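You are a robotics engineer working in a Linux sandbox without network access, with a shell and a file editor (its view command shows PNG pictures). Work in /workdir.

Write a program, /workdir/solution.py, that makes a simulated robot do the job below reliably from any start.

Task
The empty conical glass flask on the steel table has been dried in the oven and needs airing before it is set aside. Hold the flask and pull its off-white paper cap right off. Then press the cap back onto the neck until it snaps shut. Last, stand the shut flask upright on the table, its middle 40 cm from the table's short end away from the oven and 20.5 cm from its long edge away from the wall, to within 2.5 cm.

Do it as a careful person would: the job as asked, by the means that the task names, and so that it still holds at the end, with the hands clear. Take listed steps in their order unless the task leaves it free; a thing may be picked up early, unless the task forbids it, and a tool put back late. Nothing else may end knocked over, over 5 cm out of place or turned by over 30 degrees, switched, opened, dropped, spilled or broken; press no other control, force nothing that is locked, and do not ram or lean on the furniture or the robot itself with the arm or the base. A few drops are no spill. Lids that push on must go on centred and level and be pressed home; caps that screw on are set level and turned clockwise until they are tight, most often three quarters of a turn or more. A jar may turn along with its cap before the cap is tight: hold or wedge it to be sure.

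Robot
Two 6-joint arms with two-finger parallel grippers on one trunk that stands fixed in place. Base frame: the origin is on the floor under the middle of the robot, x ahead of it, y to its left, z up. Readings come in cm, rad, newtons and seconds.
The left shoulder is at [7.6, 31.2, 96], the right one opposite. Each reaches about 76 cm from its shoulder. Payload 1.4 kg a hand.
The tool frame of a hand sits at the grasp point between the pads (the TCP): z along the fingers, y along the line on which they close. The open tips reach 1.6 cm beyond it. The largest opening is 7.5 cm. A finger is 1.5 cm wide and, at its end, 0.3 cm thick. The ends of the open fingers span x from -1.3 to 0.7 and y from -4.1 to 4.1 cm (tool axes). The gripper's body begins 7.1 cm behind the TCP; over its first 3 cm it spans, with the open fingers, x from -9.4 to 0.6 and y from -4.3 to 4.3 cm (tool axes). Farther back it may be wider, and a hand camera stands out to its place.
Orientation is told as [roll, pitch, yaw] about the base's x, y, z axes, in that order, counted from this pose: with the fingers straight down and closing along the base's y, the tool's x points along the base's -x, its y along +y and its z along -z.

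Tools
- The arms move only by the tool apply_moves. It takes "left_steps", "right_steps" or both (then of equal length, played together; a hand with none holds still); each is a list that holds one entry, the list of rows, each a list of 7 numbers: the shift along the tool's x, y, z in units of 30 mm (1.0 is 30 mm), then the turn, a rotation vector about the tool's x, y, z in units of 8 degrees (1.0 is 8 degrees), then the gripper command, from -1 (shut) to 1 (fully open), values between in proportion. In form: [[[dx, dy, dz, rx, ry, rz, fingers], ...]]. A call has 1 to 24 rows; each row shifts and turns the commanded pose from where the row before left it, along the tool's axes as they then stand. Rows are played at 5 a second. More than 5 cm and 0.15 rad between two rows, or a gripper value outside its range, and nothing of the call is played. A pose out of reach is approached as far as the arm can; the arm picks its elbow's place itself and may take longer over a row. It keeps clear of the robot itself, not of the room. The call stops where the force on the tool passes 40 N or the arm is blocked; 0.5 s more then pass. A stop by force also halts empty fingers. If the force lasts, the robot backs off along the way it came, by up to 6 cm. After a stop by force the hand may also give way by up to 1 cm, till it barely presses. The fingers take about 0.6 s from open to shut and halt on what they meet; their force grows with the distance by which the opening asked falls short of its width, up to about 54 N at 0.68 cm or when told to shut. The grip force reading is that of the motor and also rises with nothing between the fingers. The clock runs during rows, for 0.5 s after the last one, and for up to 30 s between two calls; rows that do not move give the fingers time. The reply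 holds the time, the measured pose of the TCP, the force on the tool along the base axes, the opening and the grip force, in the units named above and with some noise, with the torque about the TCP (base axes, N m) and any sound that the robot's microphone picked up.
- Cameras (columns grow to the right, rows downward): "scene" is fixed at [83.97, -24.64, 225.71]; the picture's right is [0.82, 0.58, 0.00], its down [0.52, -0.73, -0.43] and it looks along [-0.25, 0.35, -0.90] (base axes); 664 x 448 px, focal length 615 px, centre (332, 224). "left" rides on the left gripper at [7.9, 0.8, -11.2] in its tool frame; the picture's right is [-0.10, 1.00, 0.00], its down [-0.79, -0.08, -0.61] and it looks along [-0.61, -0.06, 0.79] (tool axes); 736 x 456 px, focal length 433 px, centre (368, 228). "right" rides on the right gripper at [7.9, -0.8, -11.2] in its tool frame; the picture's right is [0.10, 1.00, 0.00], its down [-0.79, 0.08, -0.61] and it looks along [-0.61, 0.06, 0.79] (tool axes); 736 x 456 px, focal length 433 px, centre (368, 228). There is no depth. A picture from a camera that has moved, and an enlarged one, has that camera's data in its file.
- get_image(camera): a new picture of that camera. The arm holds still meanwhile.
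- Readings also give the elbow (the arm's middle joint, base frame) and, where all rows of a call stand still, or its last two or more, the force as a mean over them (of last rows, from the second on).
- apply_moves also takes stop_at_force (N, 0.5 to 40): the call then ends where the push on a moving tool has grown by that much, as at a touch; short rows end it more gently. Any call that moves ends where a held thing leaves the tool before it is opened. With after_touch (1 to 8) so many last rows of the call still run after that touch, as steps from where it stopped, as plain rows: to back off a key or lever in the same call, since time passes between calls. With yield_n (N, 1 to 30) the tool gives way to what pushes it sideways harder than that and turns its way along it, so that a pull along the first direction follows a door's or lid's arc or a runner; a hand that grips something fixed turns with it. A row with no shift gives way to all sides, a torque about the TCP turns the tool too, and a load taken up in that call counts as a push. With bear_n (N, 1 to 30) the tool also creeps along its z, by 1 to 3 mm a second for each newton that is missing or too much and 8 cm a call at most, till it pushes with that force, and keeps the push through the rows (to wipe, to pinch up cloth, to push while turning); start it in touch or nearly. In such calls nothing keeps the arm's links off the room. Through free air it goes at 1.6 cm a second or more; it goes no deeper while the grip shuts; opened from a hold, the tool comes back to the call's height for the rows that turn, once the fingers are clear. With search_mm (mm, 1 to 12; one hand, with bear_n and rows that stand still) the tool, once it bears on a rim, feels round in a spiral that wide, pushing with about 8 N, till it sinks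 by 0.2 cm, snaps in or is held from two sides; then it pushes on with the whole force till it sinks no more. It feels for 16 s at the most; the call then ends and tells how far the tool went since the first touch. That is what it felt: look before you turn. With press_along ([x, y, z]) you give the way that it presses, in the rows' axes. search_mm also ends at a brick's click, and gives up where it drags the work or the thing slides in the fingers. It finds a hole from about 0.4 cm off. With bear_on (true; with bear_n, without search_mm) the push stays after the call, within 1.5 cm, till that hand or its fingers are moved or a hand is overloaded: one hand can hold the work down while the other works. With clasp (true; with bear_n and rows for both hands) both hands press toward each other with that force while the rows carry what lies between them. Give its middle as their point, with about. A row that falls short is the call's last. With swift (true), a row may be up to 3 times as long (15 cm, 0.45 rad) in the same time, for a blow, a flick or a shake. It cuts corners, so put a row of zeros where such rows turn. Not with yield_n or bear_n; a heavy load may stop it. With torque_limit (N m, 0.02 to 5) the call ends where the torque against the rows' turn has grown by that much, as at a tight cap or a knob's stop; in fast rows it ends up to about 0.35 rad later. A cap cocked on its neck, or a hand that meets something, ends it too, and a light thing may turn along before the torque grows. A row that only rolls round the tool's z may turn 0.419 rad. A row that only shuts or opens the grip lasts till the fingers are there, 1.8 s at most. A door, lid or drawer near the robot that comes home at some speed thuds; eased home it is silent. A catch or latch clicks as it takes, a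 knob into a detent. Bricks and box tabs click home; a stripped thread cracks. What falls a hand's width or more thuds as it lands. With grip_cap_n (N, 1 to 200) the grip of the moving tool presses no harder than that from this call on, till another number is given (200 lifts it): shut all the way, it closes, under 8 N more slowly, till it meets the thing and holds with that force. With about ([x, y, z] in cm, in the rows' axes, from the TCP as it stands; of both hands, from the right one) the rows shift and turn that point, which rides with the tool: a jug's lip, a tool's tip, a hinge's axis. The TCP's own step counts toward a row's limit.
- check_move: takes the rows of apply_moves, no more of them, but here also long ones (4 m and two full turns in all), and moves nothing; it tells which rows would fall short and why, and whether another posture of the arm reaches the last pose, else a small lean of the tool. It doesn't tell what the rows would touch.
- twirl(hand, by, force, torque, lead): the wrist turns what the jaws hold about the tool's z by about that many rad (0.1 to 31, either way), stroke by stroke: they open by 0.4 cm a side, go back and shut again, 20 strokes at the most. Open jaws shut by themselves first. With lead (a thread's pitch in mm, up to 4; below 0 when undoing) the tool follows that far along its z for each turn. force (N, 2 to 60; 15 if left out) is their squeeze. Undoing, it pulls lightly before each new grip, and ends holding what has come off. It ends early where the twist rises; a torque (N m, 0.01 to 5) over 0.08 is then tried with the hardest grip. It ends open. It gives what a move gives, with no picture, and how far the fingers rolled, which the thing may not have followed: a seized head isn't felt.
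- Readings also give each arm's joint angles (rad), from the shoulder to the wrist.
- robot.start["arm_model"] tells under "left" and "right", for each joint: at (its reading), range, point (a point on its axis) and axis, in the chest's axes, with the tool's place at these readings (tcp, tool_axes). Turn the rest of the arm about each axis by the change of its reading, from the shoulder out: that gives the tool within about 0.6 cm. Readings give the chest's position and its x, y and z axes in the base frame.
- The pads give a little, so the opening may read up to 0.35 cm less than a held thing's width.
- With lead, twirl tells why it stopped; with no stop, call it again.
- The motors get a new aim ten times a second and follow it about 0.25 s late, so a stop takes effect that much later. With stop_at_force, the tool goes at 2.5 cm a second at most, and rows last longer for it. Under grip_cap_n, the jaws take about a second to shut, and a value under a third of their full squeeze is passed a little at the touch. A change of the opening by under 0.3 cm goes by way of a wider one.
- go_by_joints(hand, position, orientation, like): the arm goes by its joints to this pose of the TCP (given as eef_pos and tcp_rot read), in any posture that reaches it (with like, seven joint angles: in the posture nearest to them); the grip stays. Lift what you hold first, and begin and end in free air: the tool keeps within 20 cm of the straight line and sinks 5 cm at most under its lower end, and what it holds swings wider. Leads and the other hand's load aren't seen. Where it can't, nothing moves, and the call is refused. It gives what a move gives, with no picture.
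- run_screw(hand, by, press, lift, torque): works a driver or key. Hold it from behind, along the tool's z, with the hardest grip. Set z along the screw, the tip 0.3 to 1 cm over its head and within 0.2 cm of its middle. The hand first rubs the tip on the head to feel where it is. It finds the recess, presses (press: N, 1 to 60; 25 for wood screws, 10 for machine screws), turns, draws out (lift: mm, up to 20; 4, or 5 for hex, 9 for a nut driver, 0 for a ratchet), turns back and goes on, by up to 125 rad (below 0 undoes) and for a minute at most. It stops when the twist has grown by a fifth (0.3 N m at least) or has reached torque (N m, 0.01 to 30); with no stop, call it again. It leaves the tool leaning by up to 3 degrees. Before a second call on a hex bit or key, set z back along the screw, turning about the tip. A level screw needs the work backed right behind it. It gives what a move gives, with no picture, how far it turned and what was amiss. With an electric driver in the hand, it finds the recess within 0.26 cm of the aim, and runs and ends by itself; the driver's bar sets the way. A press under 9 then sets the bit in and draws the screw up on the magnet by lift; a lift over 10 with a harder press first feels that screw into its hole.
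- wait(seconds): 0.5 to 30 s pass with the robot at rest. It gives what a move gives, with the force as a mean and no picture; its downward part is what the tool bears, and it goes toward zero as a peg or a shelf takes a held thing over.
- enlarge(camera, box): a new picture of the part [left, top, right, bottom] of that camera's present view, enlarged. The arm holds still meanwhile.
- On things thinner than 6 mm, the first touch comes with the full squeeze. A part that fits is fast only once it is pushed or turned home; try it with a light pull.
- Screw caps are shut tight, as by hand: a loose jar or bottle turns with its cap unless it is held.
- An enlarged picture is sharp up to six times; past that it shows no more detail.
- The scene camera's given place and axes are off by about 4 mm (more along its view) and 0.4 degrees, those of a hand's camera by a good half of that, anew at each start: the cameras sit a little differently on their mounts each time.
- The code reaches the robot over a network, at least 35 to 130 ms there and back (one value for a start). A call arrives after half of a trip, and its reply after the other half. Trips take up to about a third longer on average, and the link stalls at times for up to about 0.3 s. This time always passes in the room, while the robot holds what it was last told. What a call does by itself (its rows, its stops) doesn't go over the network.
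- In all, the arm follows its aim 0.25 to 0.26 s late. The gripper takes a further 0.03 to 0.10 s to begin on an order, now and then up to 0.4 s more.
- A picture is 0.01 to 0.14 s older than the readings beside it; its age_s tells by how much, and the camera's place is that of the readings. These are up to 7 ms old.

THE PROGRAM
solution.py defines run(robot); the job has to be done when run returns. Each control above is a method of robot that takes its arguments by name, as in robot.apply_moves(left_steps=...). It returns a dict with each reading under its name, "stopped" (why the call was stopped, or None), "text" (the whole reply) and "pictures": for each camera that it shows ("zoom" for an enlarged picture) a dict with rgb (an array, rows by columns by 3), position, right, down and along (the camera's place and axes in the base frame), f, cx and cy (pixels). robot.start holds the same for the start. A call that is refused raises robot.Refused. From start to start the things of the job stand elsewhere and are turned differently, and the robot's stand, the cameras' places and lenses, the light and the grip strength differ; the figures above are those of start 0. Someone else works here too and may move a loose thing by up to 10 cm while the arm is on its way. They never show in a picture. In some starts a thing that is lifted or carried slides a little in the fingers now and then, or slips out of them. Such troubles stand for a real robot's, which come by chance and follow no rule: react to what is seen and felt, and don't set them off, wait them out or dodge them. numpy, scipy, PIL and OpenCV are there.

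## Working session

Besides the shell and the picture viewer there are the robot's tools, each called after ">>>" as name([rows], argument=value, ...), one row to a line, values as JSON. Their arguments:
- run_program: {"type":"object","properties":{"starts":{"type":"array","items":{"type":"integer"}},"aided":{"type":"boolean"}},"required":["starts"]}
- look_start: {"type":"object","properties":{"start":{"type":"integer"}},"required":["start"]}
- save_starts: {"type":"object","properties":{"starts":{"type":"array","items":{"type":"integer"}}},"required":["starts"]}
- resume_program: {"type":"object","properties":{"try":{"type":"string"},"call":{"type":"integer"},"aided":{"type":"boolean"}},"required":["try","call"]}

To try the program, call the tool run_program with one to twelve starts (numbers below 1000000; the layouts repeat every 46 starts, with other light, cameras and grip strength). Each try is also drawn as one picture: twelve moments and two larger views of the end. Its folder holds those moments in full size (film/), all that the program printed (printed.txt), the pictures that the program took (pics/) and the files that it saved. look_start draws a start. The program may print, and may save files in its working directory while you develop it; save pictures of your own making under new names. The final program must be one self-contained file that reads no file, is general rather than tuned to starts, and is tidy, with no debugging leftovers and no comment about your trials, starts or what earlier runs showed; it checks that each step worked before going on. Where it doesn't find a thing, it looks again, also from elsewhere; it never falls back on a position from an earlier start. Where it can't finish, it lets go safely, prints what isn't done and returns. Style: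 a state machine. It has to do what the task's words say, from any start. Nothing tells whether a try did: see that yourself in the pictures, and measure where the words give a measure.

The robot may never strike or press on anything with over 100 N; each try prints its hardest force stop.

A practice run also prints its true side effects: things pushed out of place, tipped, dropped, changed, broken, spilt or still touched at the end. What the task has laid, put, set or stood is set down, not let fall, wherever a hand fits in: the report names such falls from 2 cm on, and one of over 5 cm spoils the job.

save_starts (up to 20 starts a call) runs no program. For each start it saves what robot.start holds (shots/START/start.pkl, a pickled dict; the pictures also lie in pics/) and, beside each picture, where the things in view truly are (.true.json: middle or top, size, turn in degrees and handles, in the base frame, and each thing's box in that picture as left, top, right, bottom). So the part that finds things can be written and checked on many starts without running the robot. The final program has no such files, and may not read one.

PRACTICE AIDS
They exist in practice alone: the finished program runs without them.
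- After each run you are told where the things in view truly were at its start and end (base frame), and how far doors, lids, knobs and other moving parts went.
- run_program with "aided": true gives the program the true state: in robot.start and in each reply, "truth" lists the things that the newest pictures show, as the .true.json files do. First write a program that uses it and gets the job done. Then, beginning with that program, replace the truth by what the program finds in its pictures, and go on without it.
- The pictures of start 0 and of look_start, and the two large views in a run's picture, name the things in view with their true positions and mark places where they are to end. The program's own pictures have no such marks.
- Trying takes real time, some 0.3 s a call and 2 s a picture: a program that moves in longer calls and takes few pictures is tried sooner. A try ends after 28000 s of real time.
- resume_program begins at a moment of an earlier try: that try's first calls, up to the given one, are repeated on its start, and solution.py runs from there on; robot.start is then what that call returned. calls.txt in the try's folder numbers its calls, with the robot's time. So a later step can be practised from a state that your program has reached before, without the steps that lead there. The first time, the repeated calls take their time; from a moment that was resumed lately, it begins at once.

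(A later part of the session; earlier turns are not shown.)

>>> run_program(starts=[291,292,293,294,295,296,297,298,299,300,301,302])

```text
start 291: the program ran to its end; ended at 139 s after 100 calls; force stops 0; side effects: none; picture: runs/047_start291/film.png
truly, at the start (base frame, cm): conical flask middle [59.7, 8.3, 97.1], turned 112.0 degrees; prep table top top [90.0, 22.4, 90.0], turned 0.0 degrees; petri dish middle [40.0, 10.0, 90.7], turned -180.0 degrees; sample box lid middle [65.0, 36.9, 94.1], turned -180.0 degrees
truly, at the end (base frame, cm): conical flask middle [69.9, 13.8, 97.1], turned 179.0 degrees; prep table top top [90.0, 22.4, 90.0], turned 0.0 degrees; petri dish middle [40.0, 10.0, 90.7], turned -180.0 degrees; sample box lid middle [65.0, 36.9, 94.1], turned -180.0 degrees; sample box middle [65.0, 36.9, 92.3], turned -180.0 degrees; paper cover middle [69.9, 13.8, 102.7], turned 178.0 degrees
Done: the flask is aired, shut and 0.8 cm from its place.

start 292: the program ran to its end; ended at 140 s after 96 calls; force stops 0; side effects: none; picture: runs/047_start292/film.png
truly, at the start (base frame, cm): conical flask middle [69.9, -10.6, 97.1], turned -88.0 degrees; prep table top top [77.4, -25.0, 90.0], turned -90.0 degrees; petri dish middle [65.0, 25.0, 90.7], turned 90.0 degrees; paper cover middle [69.9, -10.6, 102.7], turned -88.0 degrees; lab oven heat dial middle [57.4, -68.0, 97.2], turned to -0.0 degrees (shut 0.0, open 270.0)
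truly, at the end (base frame, cm): conical flask middle [67.6, -4.4, 97.1], turned -139.0 degrees; prep table top top [77.4, -25.0, 90.0], turned -90.0 degrees; lab oven door middle [59.1, -52.3, 125.5], turned to 0.0 degrees (shut 0.0, open 110.0); petri dish middle [65.0, 25.0, 90.7], turned 90.0 degrees
truly, parts that move: lab oven heat dial turns from 0 (shut) to 270 (open) degrees: -0 at the start, -0 to -0 on the way, -0 at the end; lab oven door turns from 0 (shut) to 110 (open) degrees: 0 at the start, 0 to 0 on the way, 0 at the end
Done: the flask is aired, shut and 0.7 cm from its place.

start 293: the program ran to its end; ended at 152 s after 101 calls; force stops 0; side effects: none; picture: runs/047_start293/film.png
truly, at the start (base frame, cm): conical flask middle [62.1, -1.1, 97.1], turned 163.0 degrees; prep table top top [90.0, 22.4, 90.0], turned 0.0 degrees; paper cover middle [62.1, -1.1, 102.7], turned 163.0 degrees; petri dish middle [40.0, 10.0, 90.7], turned -180.0 degrees
truly, at the end (base frame, cm): conical flask middle [69.4, 12.6, 97.1], turned -109.0 degrees; prep table top top [90.0, 22.4, 90.0], turned 0.0 degrees; petri dish middle [40.0, 10.0, 90.7], turned -180.0 degrees; sample box lid middle [65.0, 30.2, 94.1], turned -180.0 degrees; sample box middle [65.0, 30.2, 92.3], turned -180.0 degrees; paper cover middle [69.4, 12.6, 102.7], turned -109.0 degrees
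Done: the flask is aired, shut and 1.3 cm from its place.

start 294: the program ran to its end; ended at 110 s after 74 calls; force stops 0; side effects: none; picture: runs/047_start294/film.png
truly, at the start (base frame, cm): conical flask middle [55.2, 7.2, 97.1], turned -86.0 degrees; prep table top top [86.5, -26.6, 90.0], turned -45.0 degrees; petri dish middle [42.4, 0.0, 90.7], turned 135.0 degrees; paper cover middle [55.2, 7.2, 102.7], turned -86.0 degrees
truly, at the end (base frame, cm): conical flask middle [66.3, -18.8, 97.1], turned -140.0 degrees; prep table top top [86.5, -26.6, 90.0], turned -45.0 degrees; paper cover middle [66.3, -18.8, 102.7], turned -141.0 degrees; petri dish middle [42.4, 0.0, 90.7], turned 135.0 degrees
Done: the flask is aired, shut and 0.2 cm from its place.

start 295: the program ran to its end; ended at 104 s after 69 calls; force stops 0; side effects: none; picture: runs/047_start295/film.png
truly, at the start (base frame, cm): conical flask middle [53.5, 9.1, 97.1], turned -142.0 degrees; prep table top top [90.0, 22.4, 90.0], turned 0.0 degrees; petri dish middle [40.0, 10.0, 90.7], turned -180.0 degrees; sample box lid middle [65.0, 44.6, 94.1], turned -180.0 degrees; sample box middle [65.0, 44.6, 92.3], turned -180.0 degrees; paper cover middle [53.5, 9.1, 102.7], turned -142.0 degrees
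truly, at the end (base frame, cm): conical flask middle [69.1, 12.5, 97.1], turned -82.0 degrees; prep table top top [90.0, 22.4, 90.0], turned 0.0 degrees; petri dish middle [40.0, 10.0, 90.7], turned -180.0 degrees; sample box lid middle [65.0, 44.6, 94.1], turned -180.0 degrees; sample box middle [65.0, 44.6, 92.3], turned -180.0 degrees; paper cover middle [69.1, 12.5, 102.7], turned -82.0 degrees
Done: the flask is aired, shut and 0.8 cm from its place.

start 296: the program ran to its end; ended at 150 s after 106 calls; force stops 0; side effects: none; picture: runs/047_start296/film.png
truly, at the start (base frame, cm): conical flask middle [60.4, -2.9, 97.1], turned 68.0 degrees; prep table top top [90.0, 22.4, 90.0], turned 0.0 degrees; paper cover middle [60.4, -2.9, 102.7], turned 68.0 degrees; petri dish middle [40.0, 10.0, 90.7], turned -180.0 degrees; sample box lid middle [65.0, 35.8, 94.1], turned -180.0 degrees; sample box middle [65.0, 35.8, 92.3], turned -180.0 degrees
truly, at the end (base frame, cm): conical flask middle [69.3, 12.6, 97.1], turned 125.0 degrees; prep table top top [90.0, 22.4, 90.0], turned 0.0 degrees; petri dish middle [40.0, 10.0, 90.7], turned -180.0 degrees; sample box lid middle [65.0, 35.8, 94.1], turned -180.0 degrees; sample box middle [65.0, 35.8, 92.3], turned -180.0 degrees; paper cover middle [69.3, 12.6, 102.7], turned 124.0 degrees
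Done: the flask is aired, shut and 0.2 cm from its place.

start 297: the program ran to its end; ended at 142 s after 100 calls; force stops 0; side effects: none; picture: runs/047_start297/film.png
truly, at the start (base frame, cm): conical flask middle [63.1, -2.9, 97.1], turned -19.0 degrees; prep table top top [90.0, 12.4, 90.0], turned 0.0 degrees; sample box lid middle [77.5, 30.0, 94.1], turned -180.0 degrees; petri dish middle [40.0, 0.0, 90.7], turned -180.0 degrees; sample box middle [77.5, 30.0, 92.3], turned -180.0 degrees; paper cover middle [63.1, -2.9, 102.7], turned -19.0 degrees; oven flex middle [88.3, 42.7, 104.2]
truly, at the end (base frame, cm): conical flask middle [69.6, 3.8, 97.1], turned 61.0 degrees; prep table top top [90.0, 12.4, 90.0], turned 0.0 degrees; petri dish middle [40.0, 0.0, 90.7], turned -180.0 degrees
Done: the flask is aired, shut and 0.7 cm from its place.

start 298: the program ran to its end; ended at 138 s after 94 calls; force stops 0; side effects: none; picture: runs/047_start298/film.png
truly, at the start (base frame, cm): conical flask middle [61.2, 20.3, 97.1], turned -84.0 degrees; prep table top top [90.0, 17.4, 90.0], turned 0.0 degrees; paper cover middle [61.2, 20.3, 102.7], turned -84.0 degrees; sample box lid middle [70.3, 35.0, 94.1], turned -180.0 degrees; sample box middle [70.3, 35.0, 92.3], turned -180.0 degrees; petri dish middle [40.0, 5.0, 90.7], turned -180.0 degrees; oven flex middle [88.3, 47.7, 104.2]
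truly, at the end (base frame, cm): conical flask middle [69.7, 8.3, 97.1], turned -25.0 degrees; prep table top top [90.0, 17.4, 90.0], turned 0.0 degrees; petri dish middle [40.0, 5.0, 90.7], turned -180.0 degrees; sample box lid middle [70.3, 35.0, 94.1], turned -180.0 degrees; sample box middle [70.3, 35.0, 92.3], turned -180.0 degrees; paper cover middle [69.7, 8.3, 102.7], turned -25.0 degrees
Done: the flask is aired, shut and 0.3 cm from its place.

start 299: the program ran to its end; ended at 143 s after 101 calls; force stops 0; side effects: none; picture: runs/047_start299/film.png
truly, at the start (base frame, cm): conical flask middle [61.1, -1.0, 97.1], turned 149.0 degrees; prep table top top [82.4, -20.0, 90.0], turned -90.0 degrees; petri dish middle [70.0, 30.0, 90.7], turned 90.0 degrees; paper cover middle [61.1, -1.0, 102.7], turned 149.0 degrees; lab oven heat dial middle [62.4, -63.0, 97.2], turned to -0.0 degrees (shut 0.0, open 270.0)
truly, at the end (base frame, cm): conical flask middle [73.5, 0.7, 97.1], turned -145.0 degrees; prep table top top [82.4, -20.0, 90.0], turned -90.0 degrees; lab oven door middle [64.1, -47.3, 125.5], turned to 0.0 degrees (shut 0.0, open 110.0); petri dish middle [70.0, 30.0, 90.7], turned 90.0 degrees
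truly, parts that move: lab oven heat dial turns from 0 (shut) to 270 (open) degrees: -0 at the start, -0 to -0 on the way, -0 at the end; lab oven door turns from 0 (shut) to 110 (open) degrees: 0 at the start, 0 to 0 on the way, 0 at the end
Done: the flask is aired, shut and 0.7 cm from its place.

start 300: the program ran to its end; ended at 133 s after 96 calls; force stops 0; side effects: none; picture: runs/047_start300/film.png
truly, at the start (base frame, cm): conical flask middle [62.4, -23.6, 97.1], turned -171.0 degrees; prep table top top [77.4, -35.0, 90.0], turned -90.0 degrees; paper cover middle [62.4, -23.6, 102.7], turned -171.0 degrees; petri dish middle [65.0, 15.0, 90.7], turned 90.0 degrees
truly, at the end (base frame, cm): conical flask middle [68.2, -15.4, 97.1], turned 135.0 degrees; prep table top top [77.4, -35.0, 90.0], turned -90.0 degrees; paper cover middle [68.2, -15.4, 102.7], turned 135.0 degrees; petri dish middle [65.0, 15.0, 90.7], turned 90.0 degrees; lab oven door middle [59.1, -62.3, 125.5], turned to 0.0 degrees (shut 0.0, open 110.0)
truly, parts that move: lab oven door turns from 0 (shut) to 110 (open) degrees: 0 at the start, 0 to 0 on the way, 0 at the end
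Done: the flask is aired, shut and 0.7 cm from its place.

start 301: the program ran to its end; ended at 138 s after 97 calls; force stops 0; side effects: none; picture: runs/047_start301/film.png
truly, at the start (base frame, cm): conical flask middle [62.7, 2.0, 97.1], turned -1.0 degrees; prep table top top [77.4, -35.0, 90.0], turned -90.0 degrees; petri dish middle [65.0, 15.0, 90.7], turned 90.0 degrees; paper cover middle [62.7, 2.0, 102.7], turned -1.0 degrees
truly, at the end (base frame, cm): conical flask middle [67.0, -14.9, 97.1], turned -79.0 degrees; prep table top top [77.4, -35.0, 90.0], turned -90.0 degrees; paper cover middle [67.0, -14.9, 102.7], turned -79.0 degrees; petri dish middle [65.0, 15.0, 90.7], turned 90.0 degrees; lab oven door middle [59.1, -62.3, 125.5], turned to 0.0 degrees (shut 0.0, open 110.0)
truly, parts that move: lab oven door turns from 0 (shut) to 110 (open) degrees: 0 at the start, 0 to 0 on the way, 0 at the end
Done: the flask is aired, shut and 1.3 cm from its place.

start 302: the program ran to its end; ended at 277 s after 204 calls; force stops 0; side effects: none; picture: runs/047_start302/film.png
truly, at the start (base frame, cm): conical flask middle [69.5, 5.0, 97.1], turned -62.0 degrees; prep table top top [90.0, 22.4, 90.0], turned 0.0 degrees; petri dish middle [40.0, 10.0, 90.7], turned -180.0 degrees
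truly, at the end (base frame, cm): conical flask middle [70.0, 12.6, 97.1], turned -15.0 degrees; prep table top top [90.0, 22.4, 90.0], turned 0.0 degrees; petri dish middle [40.0, 10.0, 90.7], turned -180.0 degrees; paper cover middle [69.9, 12.6, 102.7], turned -16.0 degrees
Trouble in carry_over: the flask slipped
Trouble in carry_over: the flask slipped
Trouble in hold_flask: the flask is not where it was seen
Trouble in carry_over: the flask slipped
Trouble in carry_over: the flask slipped
Done: the flask is aired, shut and 0.3 cm from its place.
```

```bash
cd /workdir && md5sum solution.py dev/final_a.txt && ls runs | tail -14 && cat runs/047_start302/printed.txt && ls runs/047_start302 runs/047_start302/pics | head -80
```

```text
2ec730d15b3213bdec6cc02a4a77c2ef  solution.py
2ec730d15b3213bdec6cc02a4a77c2ef  dev/final_a.txt
046_start289
046_start290
047_start291
047_start292
047_start293
047_start294
047_start295
047_start296
047_start297
047_start298
047_start299
047_start300
047_start301
047_start302
Trouble in carry_over: the flask slipped
Trouble in carry_over: the flask slipped
Trouble in hold_flask: the flask is not where it was seen
Trouble in carry_over: the flask slipped
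Trouble in carry_over: the flask slipped
Done: the flask is aired, shut and 0.3 cm from its place.
runs/047_start302:
calls.txt
film
film.png
pics
printed.txt
solution.py

runs/047_start302/pics:
000_left.json
000_left.png
000_right.json
000_right.png
000_scene.json
000_scene.png
002_scene.json
002_scene.png
005_left.json
005_left.png
007_scene.json
007_scene.png
008_left.json
008_left.png
011_left.json
011_left.png
033_scene.json
033_scene.png
036_right.json
036_right.png
038_scene.json
038_scene.png
039_right.json
039_right.png
041_right.json
041_right.png
062_scene.json
062_scene.png
065_right.json
065_right.png
067_scene.json
067_scene.png
068_right.json
068_right.png
070_right.json
070_right.png
096_scene.json
096_scene.png
098_left.json
098_left.png
104_scene.json
104_scene.png
106_left.json
106_left.png
108_scene.json
108_scene.png
109_left.json
109_left.png
111_left.json
111_left.png
122_right.json
122_right.png
124_right.json
124_right.png
127_right.json
127_right.png
177_scene.json
177_scene.png
179_left.json
179_left.png
181_scene.json
181_scene.png
182_left.json
182_left.png
184_left.json
184_left.png
202_scene.json
202_scene.png
204_left.json
204_left.png
206_scene.json
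```

```bash
cd /workdir && sed -n 1,520p solution.py
```

```text
"""Air the conical flask: pull its cap off, snap it back on and stand the flask at its place.

Lengths are in cm and angles in rad, in the base frame unless a name says otherwise.
"""
from collections import Counter, namedtuple
from itertools import product

import cv2
import numpy as np
from scipy import ndimage, optimize
from scipy.spatial.transform import Rotation

SIDES = ("left", "right")
UP = np.array([0.0, 0.0, 1.0])
FLAT = np.array([1.0, 1.0, 0.0])
FINGERS_DOWN = np.diag([-1.0, 1.0, -1.0])


# ---------------------------------------------------------------- geometry

def unit(v):
    v = np.asarray(v, float)
    return v / np.maximum(np.linalg.norm(v, axis=-1, keepdims=True), 1e-12)


def norm(v):
    return float(np.linalg.norm(v))


def turn(vector):
    return cv2.Rodrigues(np.array(vector, float))[0]


def rotvec(matrix):
    return Rotation.from_matrix(matrix).as_rotvec()


def swing(a, b):
    """The least rotation vector that takes direction a to direction b."""
    cross = np.cross(a, b)
    return unit(cross) * np.arctan2(norm(cross), a @ b)


def level(heading):
    return np.array([np.cos(heading), np.sin(heading), 0.0])


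def tool_axes(heading, dip):
    """A tool that points along a heading, dips below level and closes its fingers level."""
    z = level(heading) * np.cos(dip) - UP * np.sin(dip)
    y = level(heading + np.pi / 2)
    return np.column_stack([np.cross(y, z), y, z])


def between(a, b, share):
    """The pose part of the way from pose a to pose b."""
    return a[0] + (b[0] - a[0]) * share, turn(rotvec(b[1] @ a[1].T) * share) @ a[1]


# ---------------------------------------------------------------- arms

class Arm:
    """Kinematics of one arm, its commanded pose, and the lead that its joints' friction needs."""

    JOINTS = [0, 1, 3, 4, 5, 6]
    STIFFNESS = np.array([80.0, 80.0, 80.0, 10.0, 10.0, 10.0])  # N m per rad
    DRAG = np.array([0.003, 0.011, 0.004, 0.003, 0.005, 0.002])  # rad of lead that move a joint
    STRETCHED, LEAST_BEND = 0.24, 0.34  # the elbow's angle in a straight arm, and how far it is kept from that

    def __init__(self, start, side):
        model = start["arm_model"][side]
        origin, chest = np.array(start["chest position"]), np.array(start["chest axes"])
        self.side = side
        self.zero = np.array(model["at"])[self.JOINTS]
        self.low, self.high = np.array(model["range"])[self.JOINTS].T
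        self.ends = self.low + 0.01, self.high - 0.01
        self.low[2] = self.STRETCHED + self.LEAST_BEND
        self.points = np.array(model["point"])[self.JOINTS] @ chest + origin
        self.axes = unit(np.array(model["axis"])[self.JOINTS] @ chest)
        self.tcp = np.array(model["tcp"]) @ chest + origin
        self.tool = Rotation.from_matrix((np.array(model["tool_axes"]) @ chest).T).as_matrix()
        self.sag = np.zeros(6)
        self.fingers = 1.0
        self.read(start)
        self.command = self.wanted = self.pose

    def read(self, reply):
        rot = Rotation.from_euler("xyz", reply[self.side + "_tcp_rot"]).as_matrix() @ FINGERS_DOWN
        self.pose = (np.array(reply[self.side + "_eef_pos"], float), rot)
        self.q = np.array(reply[self.side + "_joint angles"])[self.JOINTS]
        self.opening = reply[self.side + "_opening"]

    def forward(self, q):
        """The tool's pose, the Jacobian and the joints' places."""
        rot, shift = np.eye(3), np.zeros(3)
        places, axes = np.empty((6, 3)), np.empty((6, 3))
        for j, (point, axis, angle) in enumerate(zip(self.points, self.axes, q - self.zero)):
            places[j], axes[j] = rot @ point + shift, rot @ axis
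            step = turn(axis * angle)
            shift, rot = shift + rot @ (point - step @ point), rot @ step
        tcp = rot @ self.tcp + shift
        return (tcp, rot @ self.tool), np.vstack([np.cross(axes, tcp - places).T, axes.T]), places

    @staticmethod
    def gap(pose, goal):
        """The shift and the turn from a pose to a goal, the turn as an arc at a hand's length."""
        return np.r_[goal[0] - pose[0], 20 * rotvec(goal[1] @ pose[1].T)]

    @staticmethod
    def joint_step(jacobian, gap, damping):
        jacobian = np.vstack([jacobian[:3], 20 * jacobian[3:]])
        return np.linalg.solve(jacobian.T @ jacobian + damping * np.eye(6), jacobian.T @ gap)

    def solve(self, goal, q):
        """Joint angles near q for a pose, and by how much they miss it."""
        for _ in range(40):
            pose, jacobian, _ = self.forward(q)
            gap = self.gap(pose, goal)
            if gap @ gap < 1e-5:
                break
            damping = 0.05 + 0.02 * gap @ gap
            step = self.joint_step(jacobian, gap, damping)
            pinned = (q <= self.low) & (step < 0) | (q >= self.high) & (step > 0)
            if pinned.any():
                step = self.joint_step(jacobian * ~pinned, gap, damping + 5)
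            q = np.clip(q + step, self.low, self.high)
        return q, norm(gap)

    def rows(self, path, push=None):
        """Rows that lead the joints through the poses of a path; push (N, one for each pose) adds a force."""
        rows, q = [], self.q
        mark, driven = q.copy(), np.zeros(6)
        for k, pose in enumerate(path):
            q = self.solve(pose, q)[0]
            driven = np.clip(driven + (q - mark) / 0.002, -1, 1)
            mark = q
            lead = self.sag + driven * self.DRAG
            if push is not None:
                lead = lead + self.forward(q)[1][:3].T @ push[k] / 100 / self.STIFFNESS
            goal = self.forward(np.clip(q + lead, *self.ends))[0]
            shift = self.command[1].T @ (goal[0] - self.command[0])
            spin = rotvec(self.command[1].T @ goal[1])
            share = 1 / max(1.0, norm(shift) / 4.8, norm(spin) / 0.145)
            self.command = between(self.command, goal, share)
            rows.append([*(shift * share / 3).tolist(), *(np.degrees(spin * share) / 8).tolist(), self.fingers])
        self.wanted = self.forward(q)[0]
        return rows

    def learn_lead(self):
        """After a move through free air: make up for what the joints stayed short of."""
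        sag = self.sag + 0.55 * self.joint_step(self.forward(self.q)[1], self.gap(self.pose, self.wanted), 4.0)
        self.sag = sag / max(1.0, np.abs(sag).max() / 0.06)


# ---------------------------------------------------------------- pictures

class View:
    """A picture, its camera and the parts of it that the robot hides."""

    def __init__(self, picture):
        self.rgb = np.asarray(picture["rgb"], np.float32)
        self.grey = self.rgb.mean(axis=2)
        self.place = np.array(picture["position"], float)
        self.axes = np.array([picture["right"], picture["down"], picture["along"]], float)
        self.f, self.centre = picture["f"], np.array([picture["cx"], picture["cy"]]) - 0.5
        self.hidden = np.zeros_like(self.grey)

    def project(self, points):
        seen = (points - self.place) @ self.axes.T
        return self.centre + self.f * seen[..., :2] / np.maximum(seen[..., 2:], 0.1)

    def rays(self, pixels):
        flat = (np.asarray(pixels, float) - self.centre) / self.f
        return unit(flat @ self.axes[:2] + self.axes[2])

    def shows(self, pixels, margin=0):
        size = np.array(self.grey.shape[::-1])
        return np.all((pixels >= margin) & (pixels <= size - 1 - margin), axis=-1)

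    def clear(self, pixels):
        return self.shows(pixels, 3) & (sample(self.hidden, pixels) < 0.5)


def blur(image, sigma):
    return cv2.GaussianBlur(image, (0, 0), sigma)


def sample(image, pixels):
    return ndimage.map_coordinates(image, [pixels[..., 1], pixels[..., 0]], order=1, mode="nearest")


# ---------------------------------------------------------------- the flask in a hand's camera

FOOT_RADIUS, FOOT_ROUND, CONE_SLANT = 4.25, 1.8, 0.272
SKIRT_HEIGHT, LIP_HEIGHT = 8.5, 14.2
BAND_RADIUS, BAND_HEIGHT = 2.2, 12.05
CAP_RADIUS, CAP_MOUTH, CAP_TOP = 2.3, 10.2, 15.2


def flask_profile():
    """Rows of radius, height and the normal's outward and upward parts, from the foot to the cap's skirt."""
    angle = np.linspace(-1.55, CONE_SLANT, 60)
    foot = np.c_[FOOT_RADIUS + FOOT_ROUND * (np.cos(angle) - 1), FOOT_ROUND * (1 + np.sin(angle)), angle]
    rise = np.linspace(0.1, SKIRT_HEIGHT - foot[-1, 1], 45)
    rows = np.vstack([foot, foot[-1] + np.outer(rise, (-np.tan(CONE_SLANT), 1, 0))])
    return np.c_[rows[:, :2], np.cos(rows[:, 2]), np.sin(rows[:, 2])]


def outline(eye, foot, axis):
    """Points of the glass's outline as seen from the eye, and the glass's normals there."""
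    rise = (eye - foot) @ axis
    near = eye - foot - axis * rise
    distance, near = norm(near), unit(near)
    r, z, out, up = flask_profile().T
    cosine = (out * r + up * (z - rise)) / (out * distance)
    keep = np.abs(cosine) < 1
    r, z, out, up, cosine = (a[keep, None] for a in (r, z, out, up, cosine))
    points, normals = [], []
    for way in (-1, 1):
        radial = cosine * near + way * np.sqrt(1 - cosine ** 2) * np.cross(axis, near)
        points.append((foot + r * radial + z * axis)[::way])
        normals.append((out * radial + up * axis)[::way])
    return np.vstack(points), np.vstack(normals)


def yellow_patches(view):
    """The pixels of each patch with the rubber band's colour, the largest first."""
    rgb = blur(view.rgb, 0.8)
    rgb = rgb / np.median((rgb + 1) / (rgb.mean(axis=2, keepdims=True) + 1), axis=(0, 1))
    red, green, blue = np.moveaxis(rgb, 2, 0)
    hue = (green - blue) / np.maximum(red - blue, 0.1)
    yellow = ((red + green) / 2 - blue) / ((red + green) / 2 + 12) * (hue > 0.52) * (hue < 0.83)
    weak = yellow > 0.27
    count, labels = cv2.connectedComponents(cv2.dilate(weak.astype(np.uint8), np.ones((7, 7), np.uint8)))
    strong = np.bincount(labels[yellow > 0.35], minlength=count)
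    return [np.argwhere(weak & (labels == k))[:, ::-1] for k in np.argsort(-strong)[:4] if k and strong[k] >= 25]


def band_middle(view, pixels, axis):
    """The middle of a ring of the band's size that lies round the axis and covers these pixels."""
    rays = view.rays(pixels)
    across = unit(np.cross(axis, rays.mean(axis=0)))
    ahead = np.cross(across, axis)
    bearing = np.arctan2(rays @ across, rays @ ahead)
    first, last = np.percentile(bearing, [0.3, 99.7]) + np.array([-0.7, 0.7]) / view.f
    middle, distance = (first + last) / 2, BAND_RADIUS / np.sin((last - first) / 2)
    aside = distance * np.sin(bearing - middle)
    run = distance * np.cos(bearing - middle) - np.sqrt(np.maximum(BAND_RADIUS ** 2 - aside ** 2, 0))
    rise = run * (rays @ axis) / np.hypot(rays @ across, rays @ ahead)
    if rise.std() > 0.45:
        return None
    return view.place + distance * (np.cos(middle) * ahead + np.sin(middle) * across) + rise.mean() * axis


def find_band(view, expected, axis, within):
    """The middle of the cap's band, if it is seen this near to where it is expected.
    Its distance, which is told from its width, may be off by a tenth on top of that."""
    for pixels in yellow_patches(view):
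        middle = band_middle(view, pixels, axis) if view.shows(pixels, 1).all() else None
        if middle is not None:
            scale = np.clip(norm(expected - view.place) / norm(middle - view.place), 0.88, 1.08)
            if norm(view.place + scale * (middle - view.place) - expected) < within:
                return middle
    return None


def edge_evidence(view, pixels, outward, reach):
    """For each outline pixel and each step outward from it: how much an outermost edge shows there."""
    steps = np.arange(-reach, reach + 0.25, 0.5)
    spots = pixels[:, None] + outward[:, None] * steps[:, None]
    slope = np.gradient(sample(blur(view.grey, 0.7), spots), 0.5, axis=1)
    slope = np.abs(ndimage.uniform_filter1d(np.clip(slope, -6, 6), 3, axis=0))
    edge = slope ** 2 / (slope ** 2 + 1.5 ** 2)
    beyond = np.roll(ndimage.uniform_filter1d(edge, 7, axis=1), -9, axis=1)
    return ndimage.gaussian_filter1d((edge - 0.7 * beyond) * view.shows(spots, 3), 1.2, axis=1)


def fit_outline(view, band, axis):
    """Fit the glass's outline under a band. Gives the band's middle and the flask's axis as the glass
    tells them, and the evidence on the weaker flank (0 to 1)."""
    across = unit(np.cross(axis, band - view.place))
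    shifts = np.array([0.1 * across, 0.03 * (band - view.place), 0.12 * axis, 0 * axis, 0 * axis])
    spins = np.array([0 * axis, 0 * axis, 0 * axis, 0.03 * across, 0.07 * np.cross(across, axis)])
    chance = np.random.default_rng(0)
    state, evidence = np.zeros(5), 0.0
    for spread, reach in ((1.2, 90), (0.5, 50), (0.15, 20)):
        middle, leaned = band + state @ shifts, turn(state @ spins) @ axis
        points, normals = outline(view.place, middle - BAND_HEIGHT * leaned, leaned)
        pixels = view.project(points)
        if view.shows(pixels).sum() < 20:
            return band, axis, 0.0
        outward = unit(normals @ view.axes[:2].T)
        motions = shifts[:, None] + np.cross(spins[:, None], points - middle)
        effect = ((view.project(points + 0.01 * motions) - pixels) * outward).sum(axis=2) * 100
        table = edge_evidence(view, pixels, outward, reach)
        tries = np.vstack([np.zeros(5), chance.normal(0, spread, (6000, 5))])
        for round_ in range(7):
            columns = np.clip(np.rint(2 * (tries @ effect + reach)).astype(int), 0, table.shape[1] - 1)
            found = table[np.arange(len(table)), columns]
            order = np.argsort(1.5 * ((state + tries) ** 2).sum(axis=1) - found.sum(axis=1))[:40]
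            best, found = tries[order], found[order[0]]
            jumps = chance.normal(0, spread * 0.3 * 0.65 ** round_, (40, 40, 5)) * chance.random((40, 40, 1))
            tries = np.vstack([best, (best + jumps).reshape(-1, 5)])
        state = state + best[0]
        flanks = [view.shows(pixels, 3) & (way * normals @ across > 0) for way in (-1, 1)]
        evidence = min(found[flank].sum() / max(flank.sum(), 15) for flank in flanks)
    return band + state @ shifts, turn(state @ spins) @ axis, float(evidence)

# ---------------------------------------------------------------- the table in the scene camera

TABLE_HEIGHT, TABLE_WIDTH = 90.0, 60.0
FREE_LENGTH, OVEN_SETBACK = 62.0, 7.7  # from the short end and from the long edge to the oven
BOX_HEIGHT, DISH_HEIGHT, DISH_RADIUS = 5.0, 1.5, 4.5
GOAL = np.array([40.0, 20.5])


class Table:
    """Places on the table: along it from the free short end, and across it from the free long edge."""

    def __init__(self, corner, heading):
        self.corner, self.heading = np.array([corner[0], corner[1], TABLE_HEIGHT]), heading
        self.axes = np.array([level(heading), level(heading + np.pi / 2)])

    def point(self, place, height=0.0):
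        return self.corner + np.asarray(place) @ self.axes + height * UP

    def place(self, point):
        return (point - self.corner) @ self.axes.T


def grid(first, second):
    return np.stack(np.meshgrid(first, second, indexing="ij"), axis=-1)


def shade(view):
    return np.log(view.grey + 15)


def speckle(view):
    """How rough the picture is in every direction: high on carpet, low on steel and along plain edges."""
    down, right = np.gradient(blur(shade(view), 0.8))
    a, b, c = (blur(part, 1.6) for part in (down * down, right * right, down * right))
    return np.sqrt(np.maximum((a + b) / 2 - np.hypot((a - b) / 2, c), 0))


def hide_arms(view, arms):
    """Mark the parts of the picture that the arms and hands cover."""
    for arm in arms:
        (tcp, rot), _, joints = arm.forward(arm.q)
        hand = tcp + np.array([[-4.0, 0, -16], [-4, 0, -8], [-1, 0, -2], [7, 0, -11]]) @ rot.T
        links = [(a, b, 5.5) for a, b in zip(joints, joints[1:])]
        for a, b, radius in links + [(hand[0], hand[1], 9.0), (hand[1], hand[2], 6.0), (hand[0], hand[3], 3.5)]:
            width = int(2 * radius * view.f / norm((a + b) / 2 - view.place))
            ends = np.rint(view.project(np.array([a, b]))).astype(int).tolist()
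            cv2.line(view.hidden, tuple(ends[0]), tuple(ends[1]), 1.0, width)


def main_heading(view):
    """The heading, up to a quarter turn, along which most edges run in the table's plane."""
    steps = np.arange(-50.0, 50.0, 0.25)
    places = grid(steps, steps)
    pixels = view.project(Table((60.0, 0.0), 0.0).point(places))
    slope = np.stack(np.gradient(blur(sample(shade(view), pixels), 1.0)), axis=-1)
    size = np.linalg.norm(slope, axis=-1)
    keep = view.clear(pixels) & (size > 0.015) & (np.linalg.norm(places, axis=-1) < 50)
    places, slope = places[keep], slope[keep] / (size[keep, None] + 0.03)

    def sharpness(heading):
        ways = level(heading)[:2], level(heading + np.pi / 2)[:2]
        sums = (np.bincount((places @ way * 16 + 900).astype(int), slope @ way) for way in ways)
        return sum((ndimage.gaussian_filter1d(part, 4) ** 2).sum() for part in sums)

    coarse = max(np.radians(np.arange(0, 90, 1.0)), key=sharpness)
    return max(coarse + np.radians(np.arange(-1, 1, 0.1)), key=sharpness)


def window_mean(layer, weight, spans, prior):
    """For each cell, the weighted mean of a layer over a window given by offsets along both axes."""
    (u0, u1), (v0, v1) = spans
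    pad, (rows, columns) = int(np.abs(spans).max()), layer.shape
    sums = (np.pad(cv2.integral(1.0 * part), pad, mode="edge") for part in (layer * weight, weight))
    corners = ((1, u1, v1), (-1, u0, v1), (-1, u1, v0), (1, u0, v0))
    part, whole = (sum(sign * s[pad + u:, pad + v:][:rows, :columns] for sign, u, v in corners) for s in sums)
    unseen = 0.15 * (u1 - u0) * (v1 - v0)
    return (part + prior * unseen) / (whole + unseen)


def find_table(view):
    """The table, from its free corner: two edges with carpet outside and steel, brushed lengthwise, inside."""
    rough = speckle(view)
    rough = np.clip(rough / np.percentile(rough, 88) * 4 - 1, 0, 1)
    along, across = np.arange(-70.0, 70.0, 0.25), np.arange(-65.0, 80.0, 0.25)
    best, table = 0.0, None
    for heading in main_heading(view) + np.pi / 2 * np.arange(-2, 2):
        frame = Table((55.0, 0.0), heading)
        pixels = view.project(frame.point(grid(along, across)))
        plan, carpet, seen = blur(sample(shade(view), pixels), 0.7), sample(rough, pixels), view.clear(pixels)

        def border(axis, inward):
            slope = ndimage.uniform_filter1d(np.abs(np.gradient(plan, axis=axis)), 7, axis=1 - axis)
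            inside = np.roll(ndimage.maximum_filter1d(slope, 27, axis=axis), -16 * inward, axis=axis)
            return np.clip(slope / (inside + 0.004) - 1, 0, 1.5) / 1.5

        end = window_mean(border(0, 1), seen, ((0, 1), (0, 220)), 0.0)
        edge = window_mean(border(1, 1), seen, ((0, 240), (0, 1)), 0.0)
        far = ndimage.maximum_filter1d(window_mean(border(1, -1), seen, ((0, 240), (240, 241)), 0.1), 7, axis=1)
        floor = np.sqrt((0.05 + window_mean(carpet, seen, ((0, 220), (-60, 0)), 0.0))
                        * (0.05 + window_mean(carpet, seen, ((-60, 0), (0, 220)), 0.0)))
        streaks = [np.abs(np.diff(ndimage.uniform_filter1d(plan, 15, axis=axis), 2, axis=1 - axis, prepend=0, append=0))
                   for axis in (0, 1)]
        grain = window_mean((streaks[0] - streaks[1]) / (sum(streaks) + 5e-4), seen, ((4, 230), (4, 230)), 0.0)
        steel = 1 - window_mean(carpet, seen, ((4, 230), (4, 230)), 0.3)
        score = np.sqrt(np.maximum(end * edge, 0)) * (1 + far) * floor * steel ** 4 * np.exp(2 * grain)
        score *= np.linalg.norm(grid(along, across) + GOAL, axis=-1) < 40
        u, v = np.unravel_index(np.argmax(score), score.shape)
        if score[u, v] > best:
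            best, table = score[u, v], Table(frame.point([along[u] - 0.15, across[v] - 0.55]), heading)
    return table if best > 0.08 else None


class Plan:
    """The free part of the table as seen from straight above, in a plane at some height over it."""

    CELL = 0.2

    def __init__(self, view, table, height):
        self.places = grid(np.arange(-5, FREE_LENGTH + 5, self.CELL), np.arange(-5, TABLE_WIDTH + 8, self.CELL))
        pixels = view.project(table.point(self.places, height))
        self.rgb = np.stack([sample(view.rgb[..., k], pixels) for k in range(3)], axis=-1)
        self.shade, self.shown, self.seen = sample(shade(view), pixels), view.shows(pixels), view.clear(pixels)
        bounded = (self.places > 1) & (self.places < [FREE_LENGTH - 2, TABLE_WIDTH - 1])
        self.inside = self.seen & bounded.all(axis=-1)

    def disc_mean(self, layer, radius):
        size = 2 * int(radius / self.CELL) + 1
        disc = cv2.getStructuringElement(cv2.MORPH_ELLIPSE, (size, size)).astype(np.float32)
        return cv2.filter2D(layer.astype(np.float32), -1, disc / disc.sum())

    def ringed(self, radii, contrast):
        """For each cell: how fully an edge at one of these radii runs round it (0 to 1)."""
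        slope = np.gradient(blur(self.shade, 0.8))
        total = 0.0
        for angle in np.arange(20) * np.pi / 10:
            way = level(angle)[:2]
            edge = np.minimum(np.abs(slope[0] * way[0] + slope[1] * way[1]) / contrast, 1) * self.seen
            total += np.max([np.roll(edge, np.rint(-r * way / self.CELL).astype(int), (0, 1)) for r in radii], axis=0)
        return total / 20

    def peak(self, score):
        """The middle of the highest hill of a score, and its height."""
        score = score * self.inside
        top = np.unravel_index(np.argmax(score), score.shape)
        weight = np.maximum(score - 0.6 * score[top], 0) * (np.linalg.norm(self.places - self.places[top], axis=-1) < 2)
        return np.tensordot(weight, self.places) / max(weight.sum(), 1e-9), score[top]


def find_cap(view, table):
    """The table's point under the cap: a pale, even disc with an edge all round, warmer or brighter than the steel."""
    plan = Plan(view, table, CAP_TOP - 0.4)
    grey = plan.rgb.mean(axis=2)
    warmth = np.log((plan.rgb[..., 0] + 5) / (plan.rgb[..., 2] + 5))
    warmth = plan.disc_mean(warmth - np.median(warmth[plan.inside & (grey < 200)]), 1.9)
    spread = np.sqrt(np.maximum(plan.disc_mean(plan.shade ** 2, 1.8) - plan.disc_mean(plan.shade, 1.8) ** 2, 0))
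    pale = np.interp(plan.disc_mean(grey, 1.8), (60, 110, 200, 240), (0, 0.7, 1.1, 1.8))
    ringed = plan.ringed(np.arange(2.0, 3.05, 0.2), 0.04)
    glow = np.interp(plan.disc_mean(plan.shade, 1.8) - plan.disc_mean(plan.shade, 6.0), (0.05, 0.3), (0, 0.8))
    score = ringed ** 4 * pale * np.clip(warmth / 0.08 + 0.2, glow * ringed ** 8, 1.2) / (1 + (spread / 0.12) ** 4)
    place, strength = plan.peak(score)
    return table.point(place) if strength > 0.45 else None


def find_obstacles(view, table, flask):
    """Blocks that the hands must keep off, for the oven, the wall, the blue box and the dish:
    their lower and upper bounds on the table, and their heights."""
    blocks = [((FREE_LENGTH, OVEN_SETBACK), (125.0, TABLE_WIDTH), 80.0),
              ((-100.0, TABLE_WIDTH + 1), (200.0, 200.0), 200.0)]
    plan = Plan(view, table, BOX_HEIGHT)
    blueness = np.log((plan.rgb[..., 2] + 5) / (plan.rgb[..., 0] + 5))
    blue = (blueness - np.median(blueness[plan.inside]) > 0.45) & plan.shown & (plan.places[..., 0] < FREE_LENGTH)
    labels, _ = ndimage.label(ndimage.binary_opening(blue, iterations=2))
    for part in ndimage.find_objects(labels):
        if blue[part].sum() * plan.CELL ** 2 > 15:
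            blocks.append((plan.places[part][0, 0], plan.places[part][-1, -1], BOX_HEIGHT))
    plan = Plan(view, table, DISH_HEIGHT / 2)
    apart = np.linalg.norm(plan.places - table.place(flask), axis=-1) > 7
    calm = plan.disc_mean(np.hypot(*np.gradient(blur(plan.shade, 0.8))), 2.4) < 0.02
    place, strength = plan.peak(plan.ringed((3.3, 3.5, 3.7), 0.03) * apart * calm)
    if strength > 0.6:
        blocks.append((place - DISH_RADIUS, place + DISH_RADIUS, DISH_HEIGHT))
    return blocks

# ---------------------------------------------------------------- planning

Grip = namedtuple("Grip", "heading dip height short roll", defaults=(0.0,))
Carry = namedtuple("Carry", "strain arm grip target heading bow")
Work = namedtuple("Work", "strain holder hold puller pull")

# Ways to grip the cone (dip, height, how far short of the axis), and what each costs: the flatter
# ones reach farther, but bring the hand's camera nearer to the table.
CONE_GRIPS = (((0.35, 7.5, 0.6), 0.0), ((0.26, 7.9, 0.6), 0.6), ((0.2, 8.3, 0.7), 3.0))
HOLD_GRIP, CAP_GRIP, LAYING_GRIP = (0.3, 7.5, 0.8), (0.08, 14.0, 0.5), (0.55, 4.5, 0.0)
CARRY_LIFT = 1.4  # of the flask over the table
RAISED_LIFT, AIRING_LIFT, AIRING_BACK = 6.8, 8.5, 6.0  # of the cap from its seat
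HOPELESS = 60.0  # a strain


def inward(arm):
    """The sign of the headings that lead from this arm's side toward the middle."""
    return -1.0 if arm.side == "left" else 1.0


def straight_heading(arm, point):
    return np.arctan2(*(point - arm.points[0])[1::-1])


def rest_pose(arm, ahead=0.0):
    """A pose well above the flask, at the arm's own side or so far ahead of there."""
    place = np.array([33.0 + ahead, -inward(arm) * (31.0 - 0.7 * ahead), TABLE_HEIGHT + 21.0 + 0.15 * ahead])
    return place, tool_axes(inward(arm) * 0.55, 0.6 + 0.015 * ahead)
```

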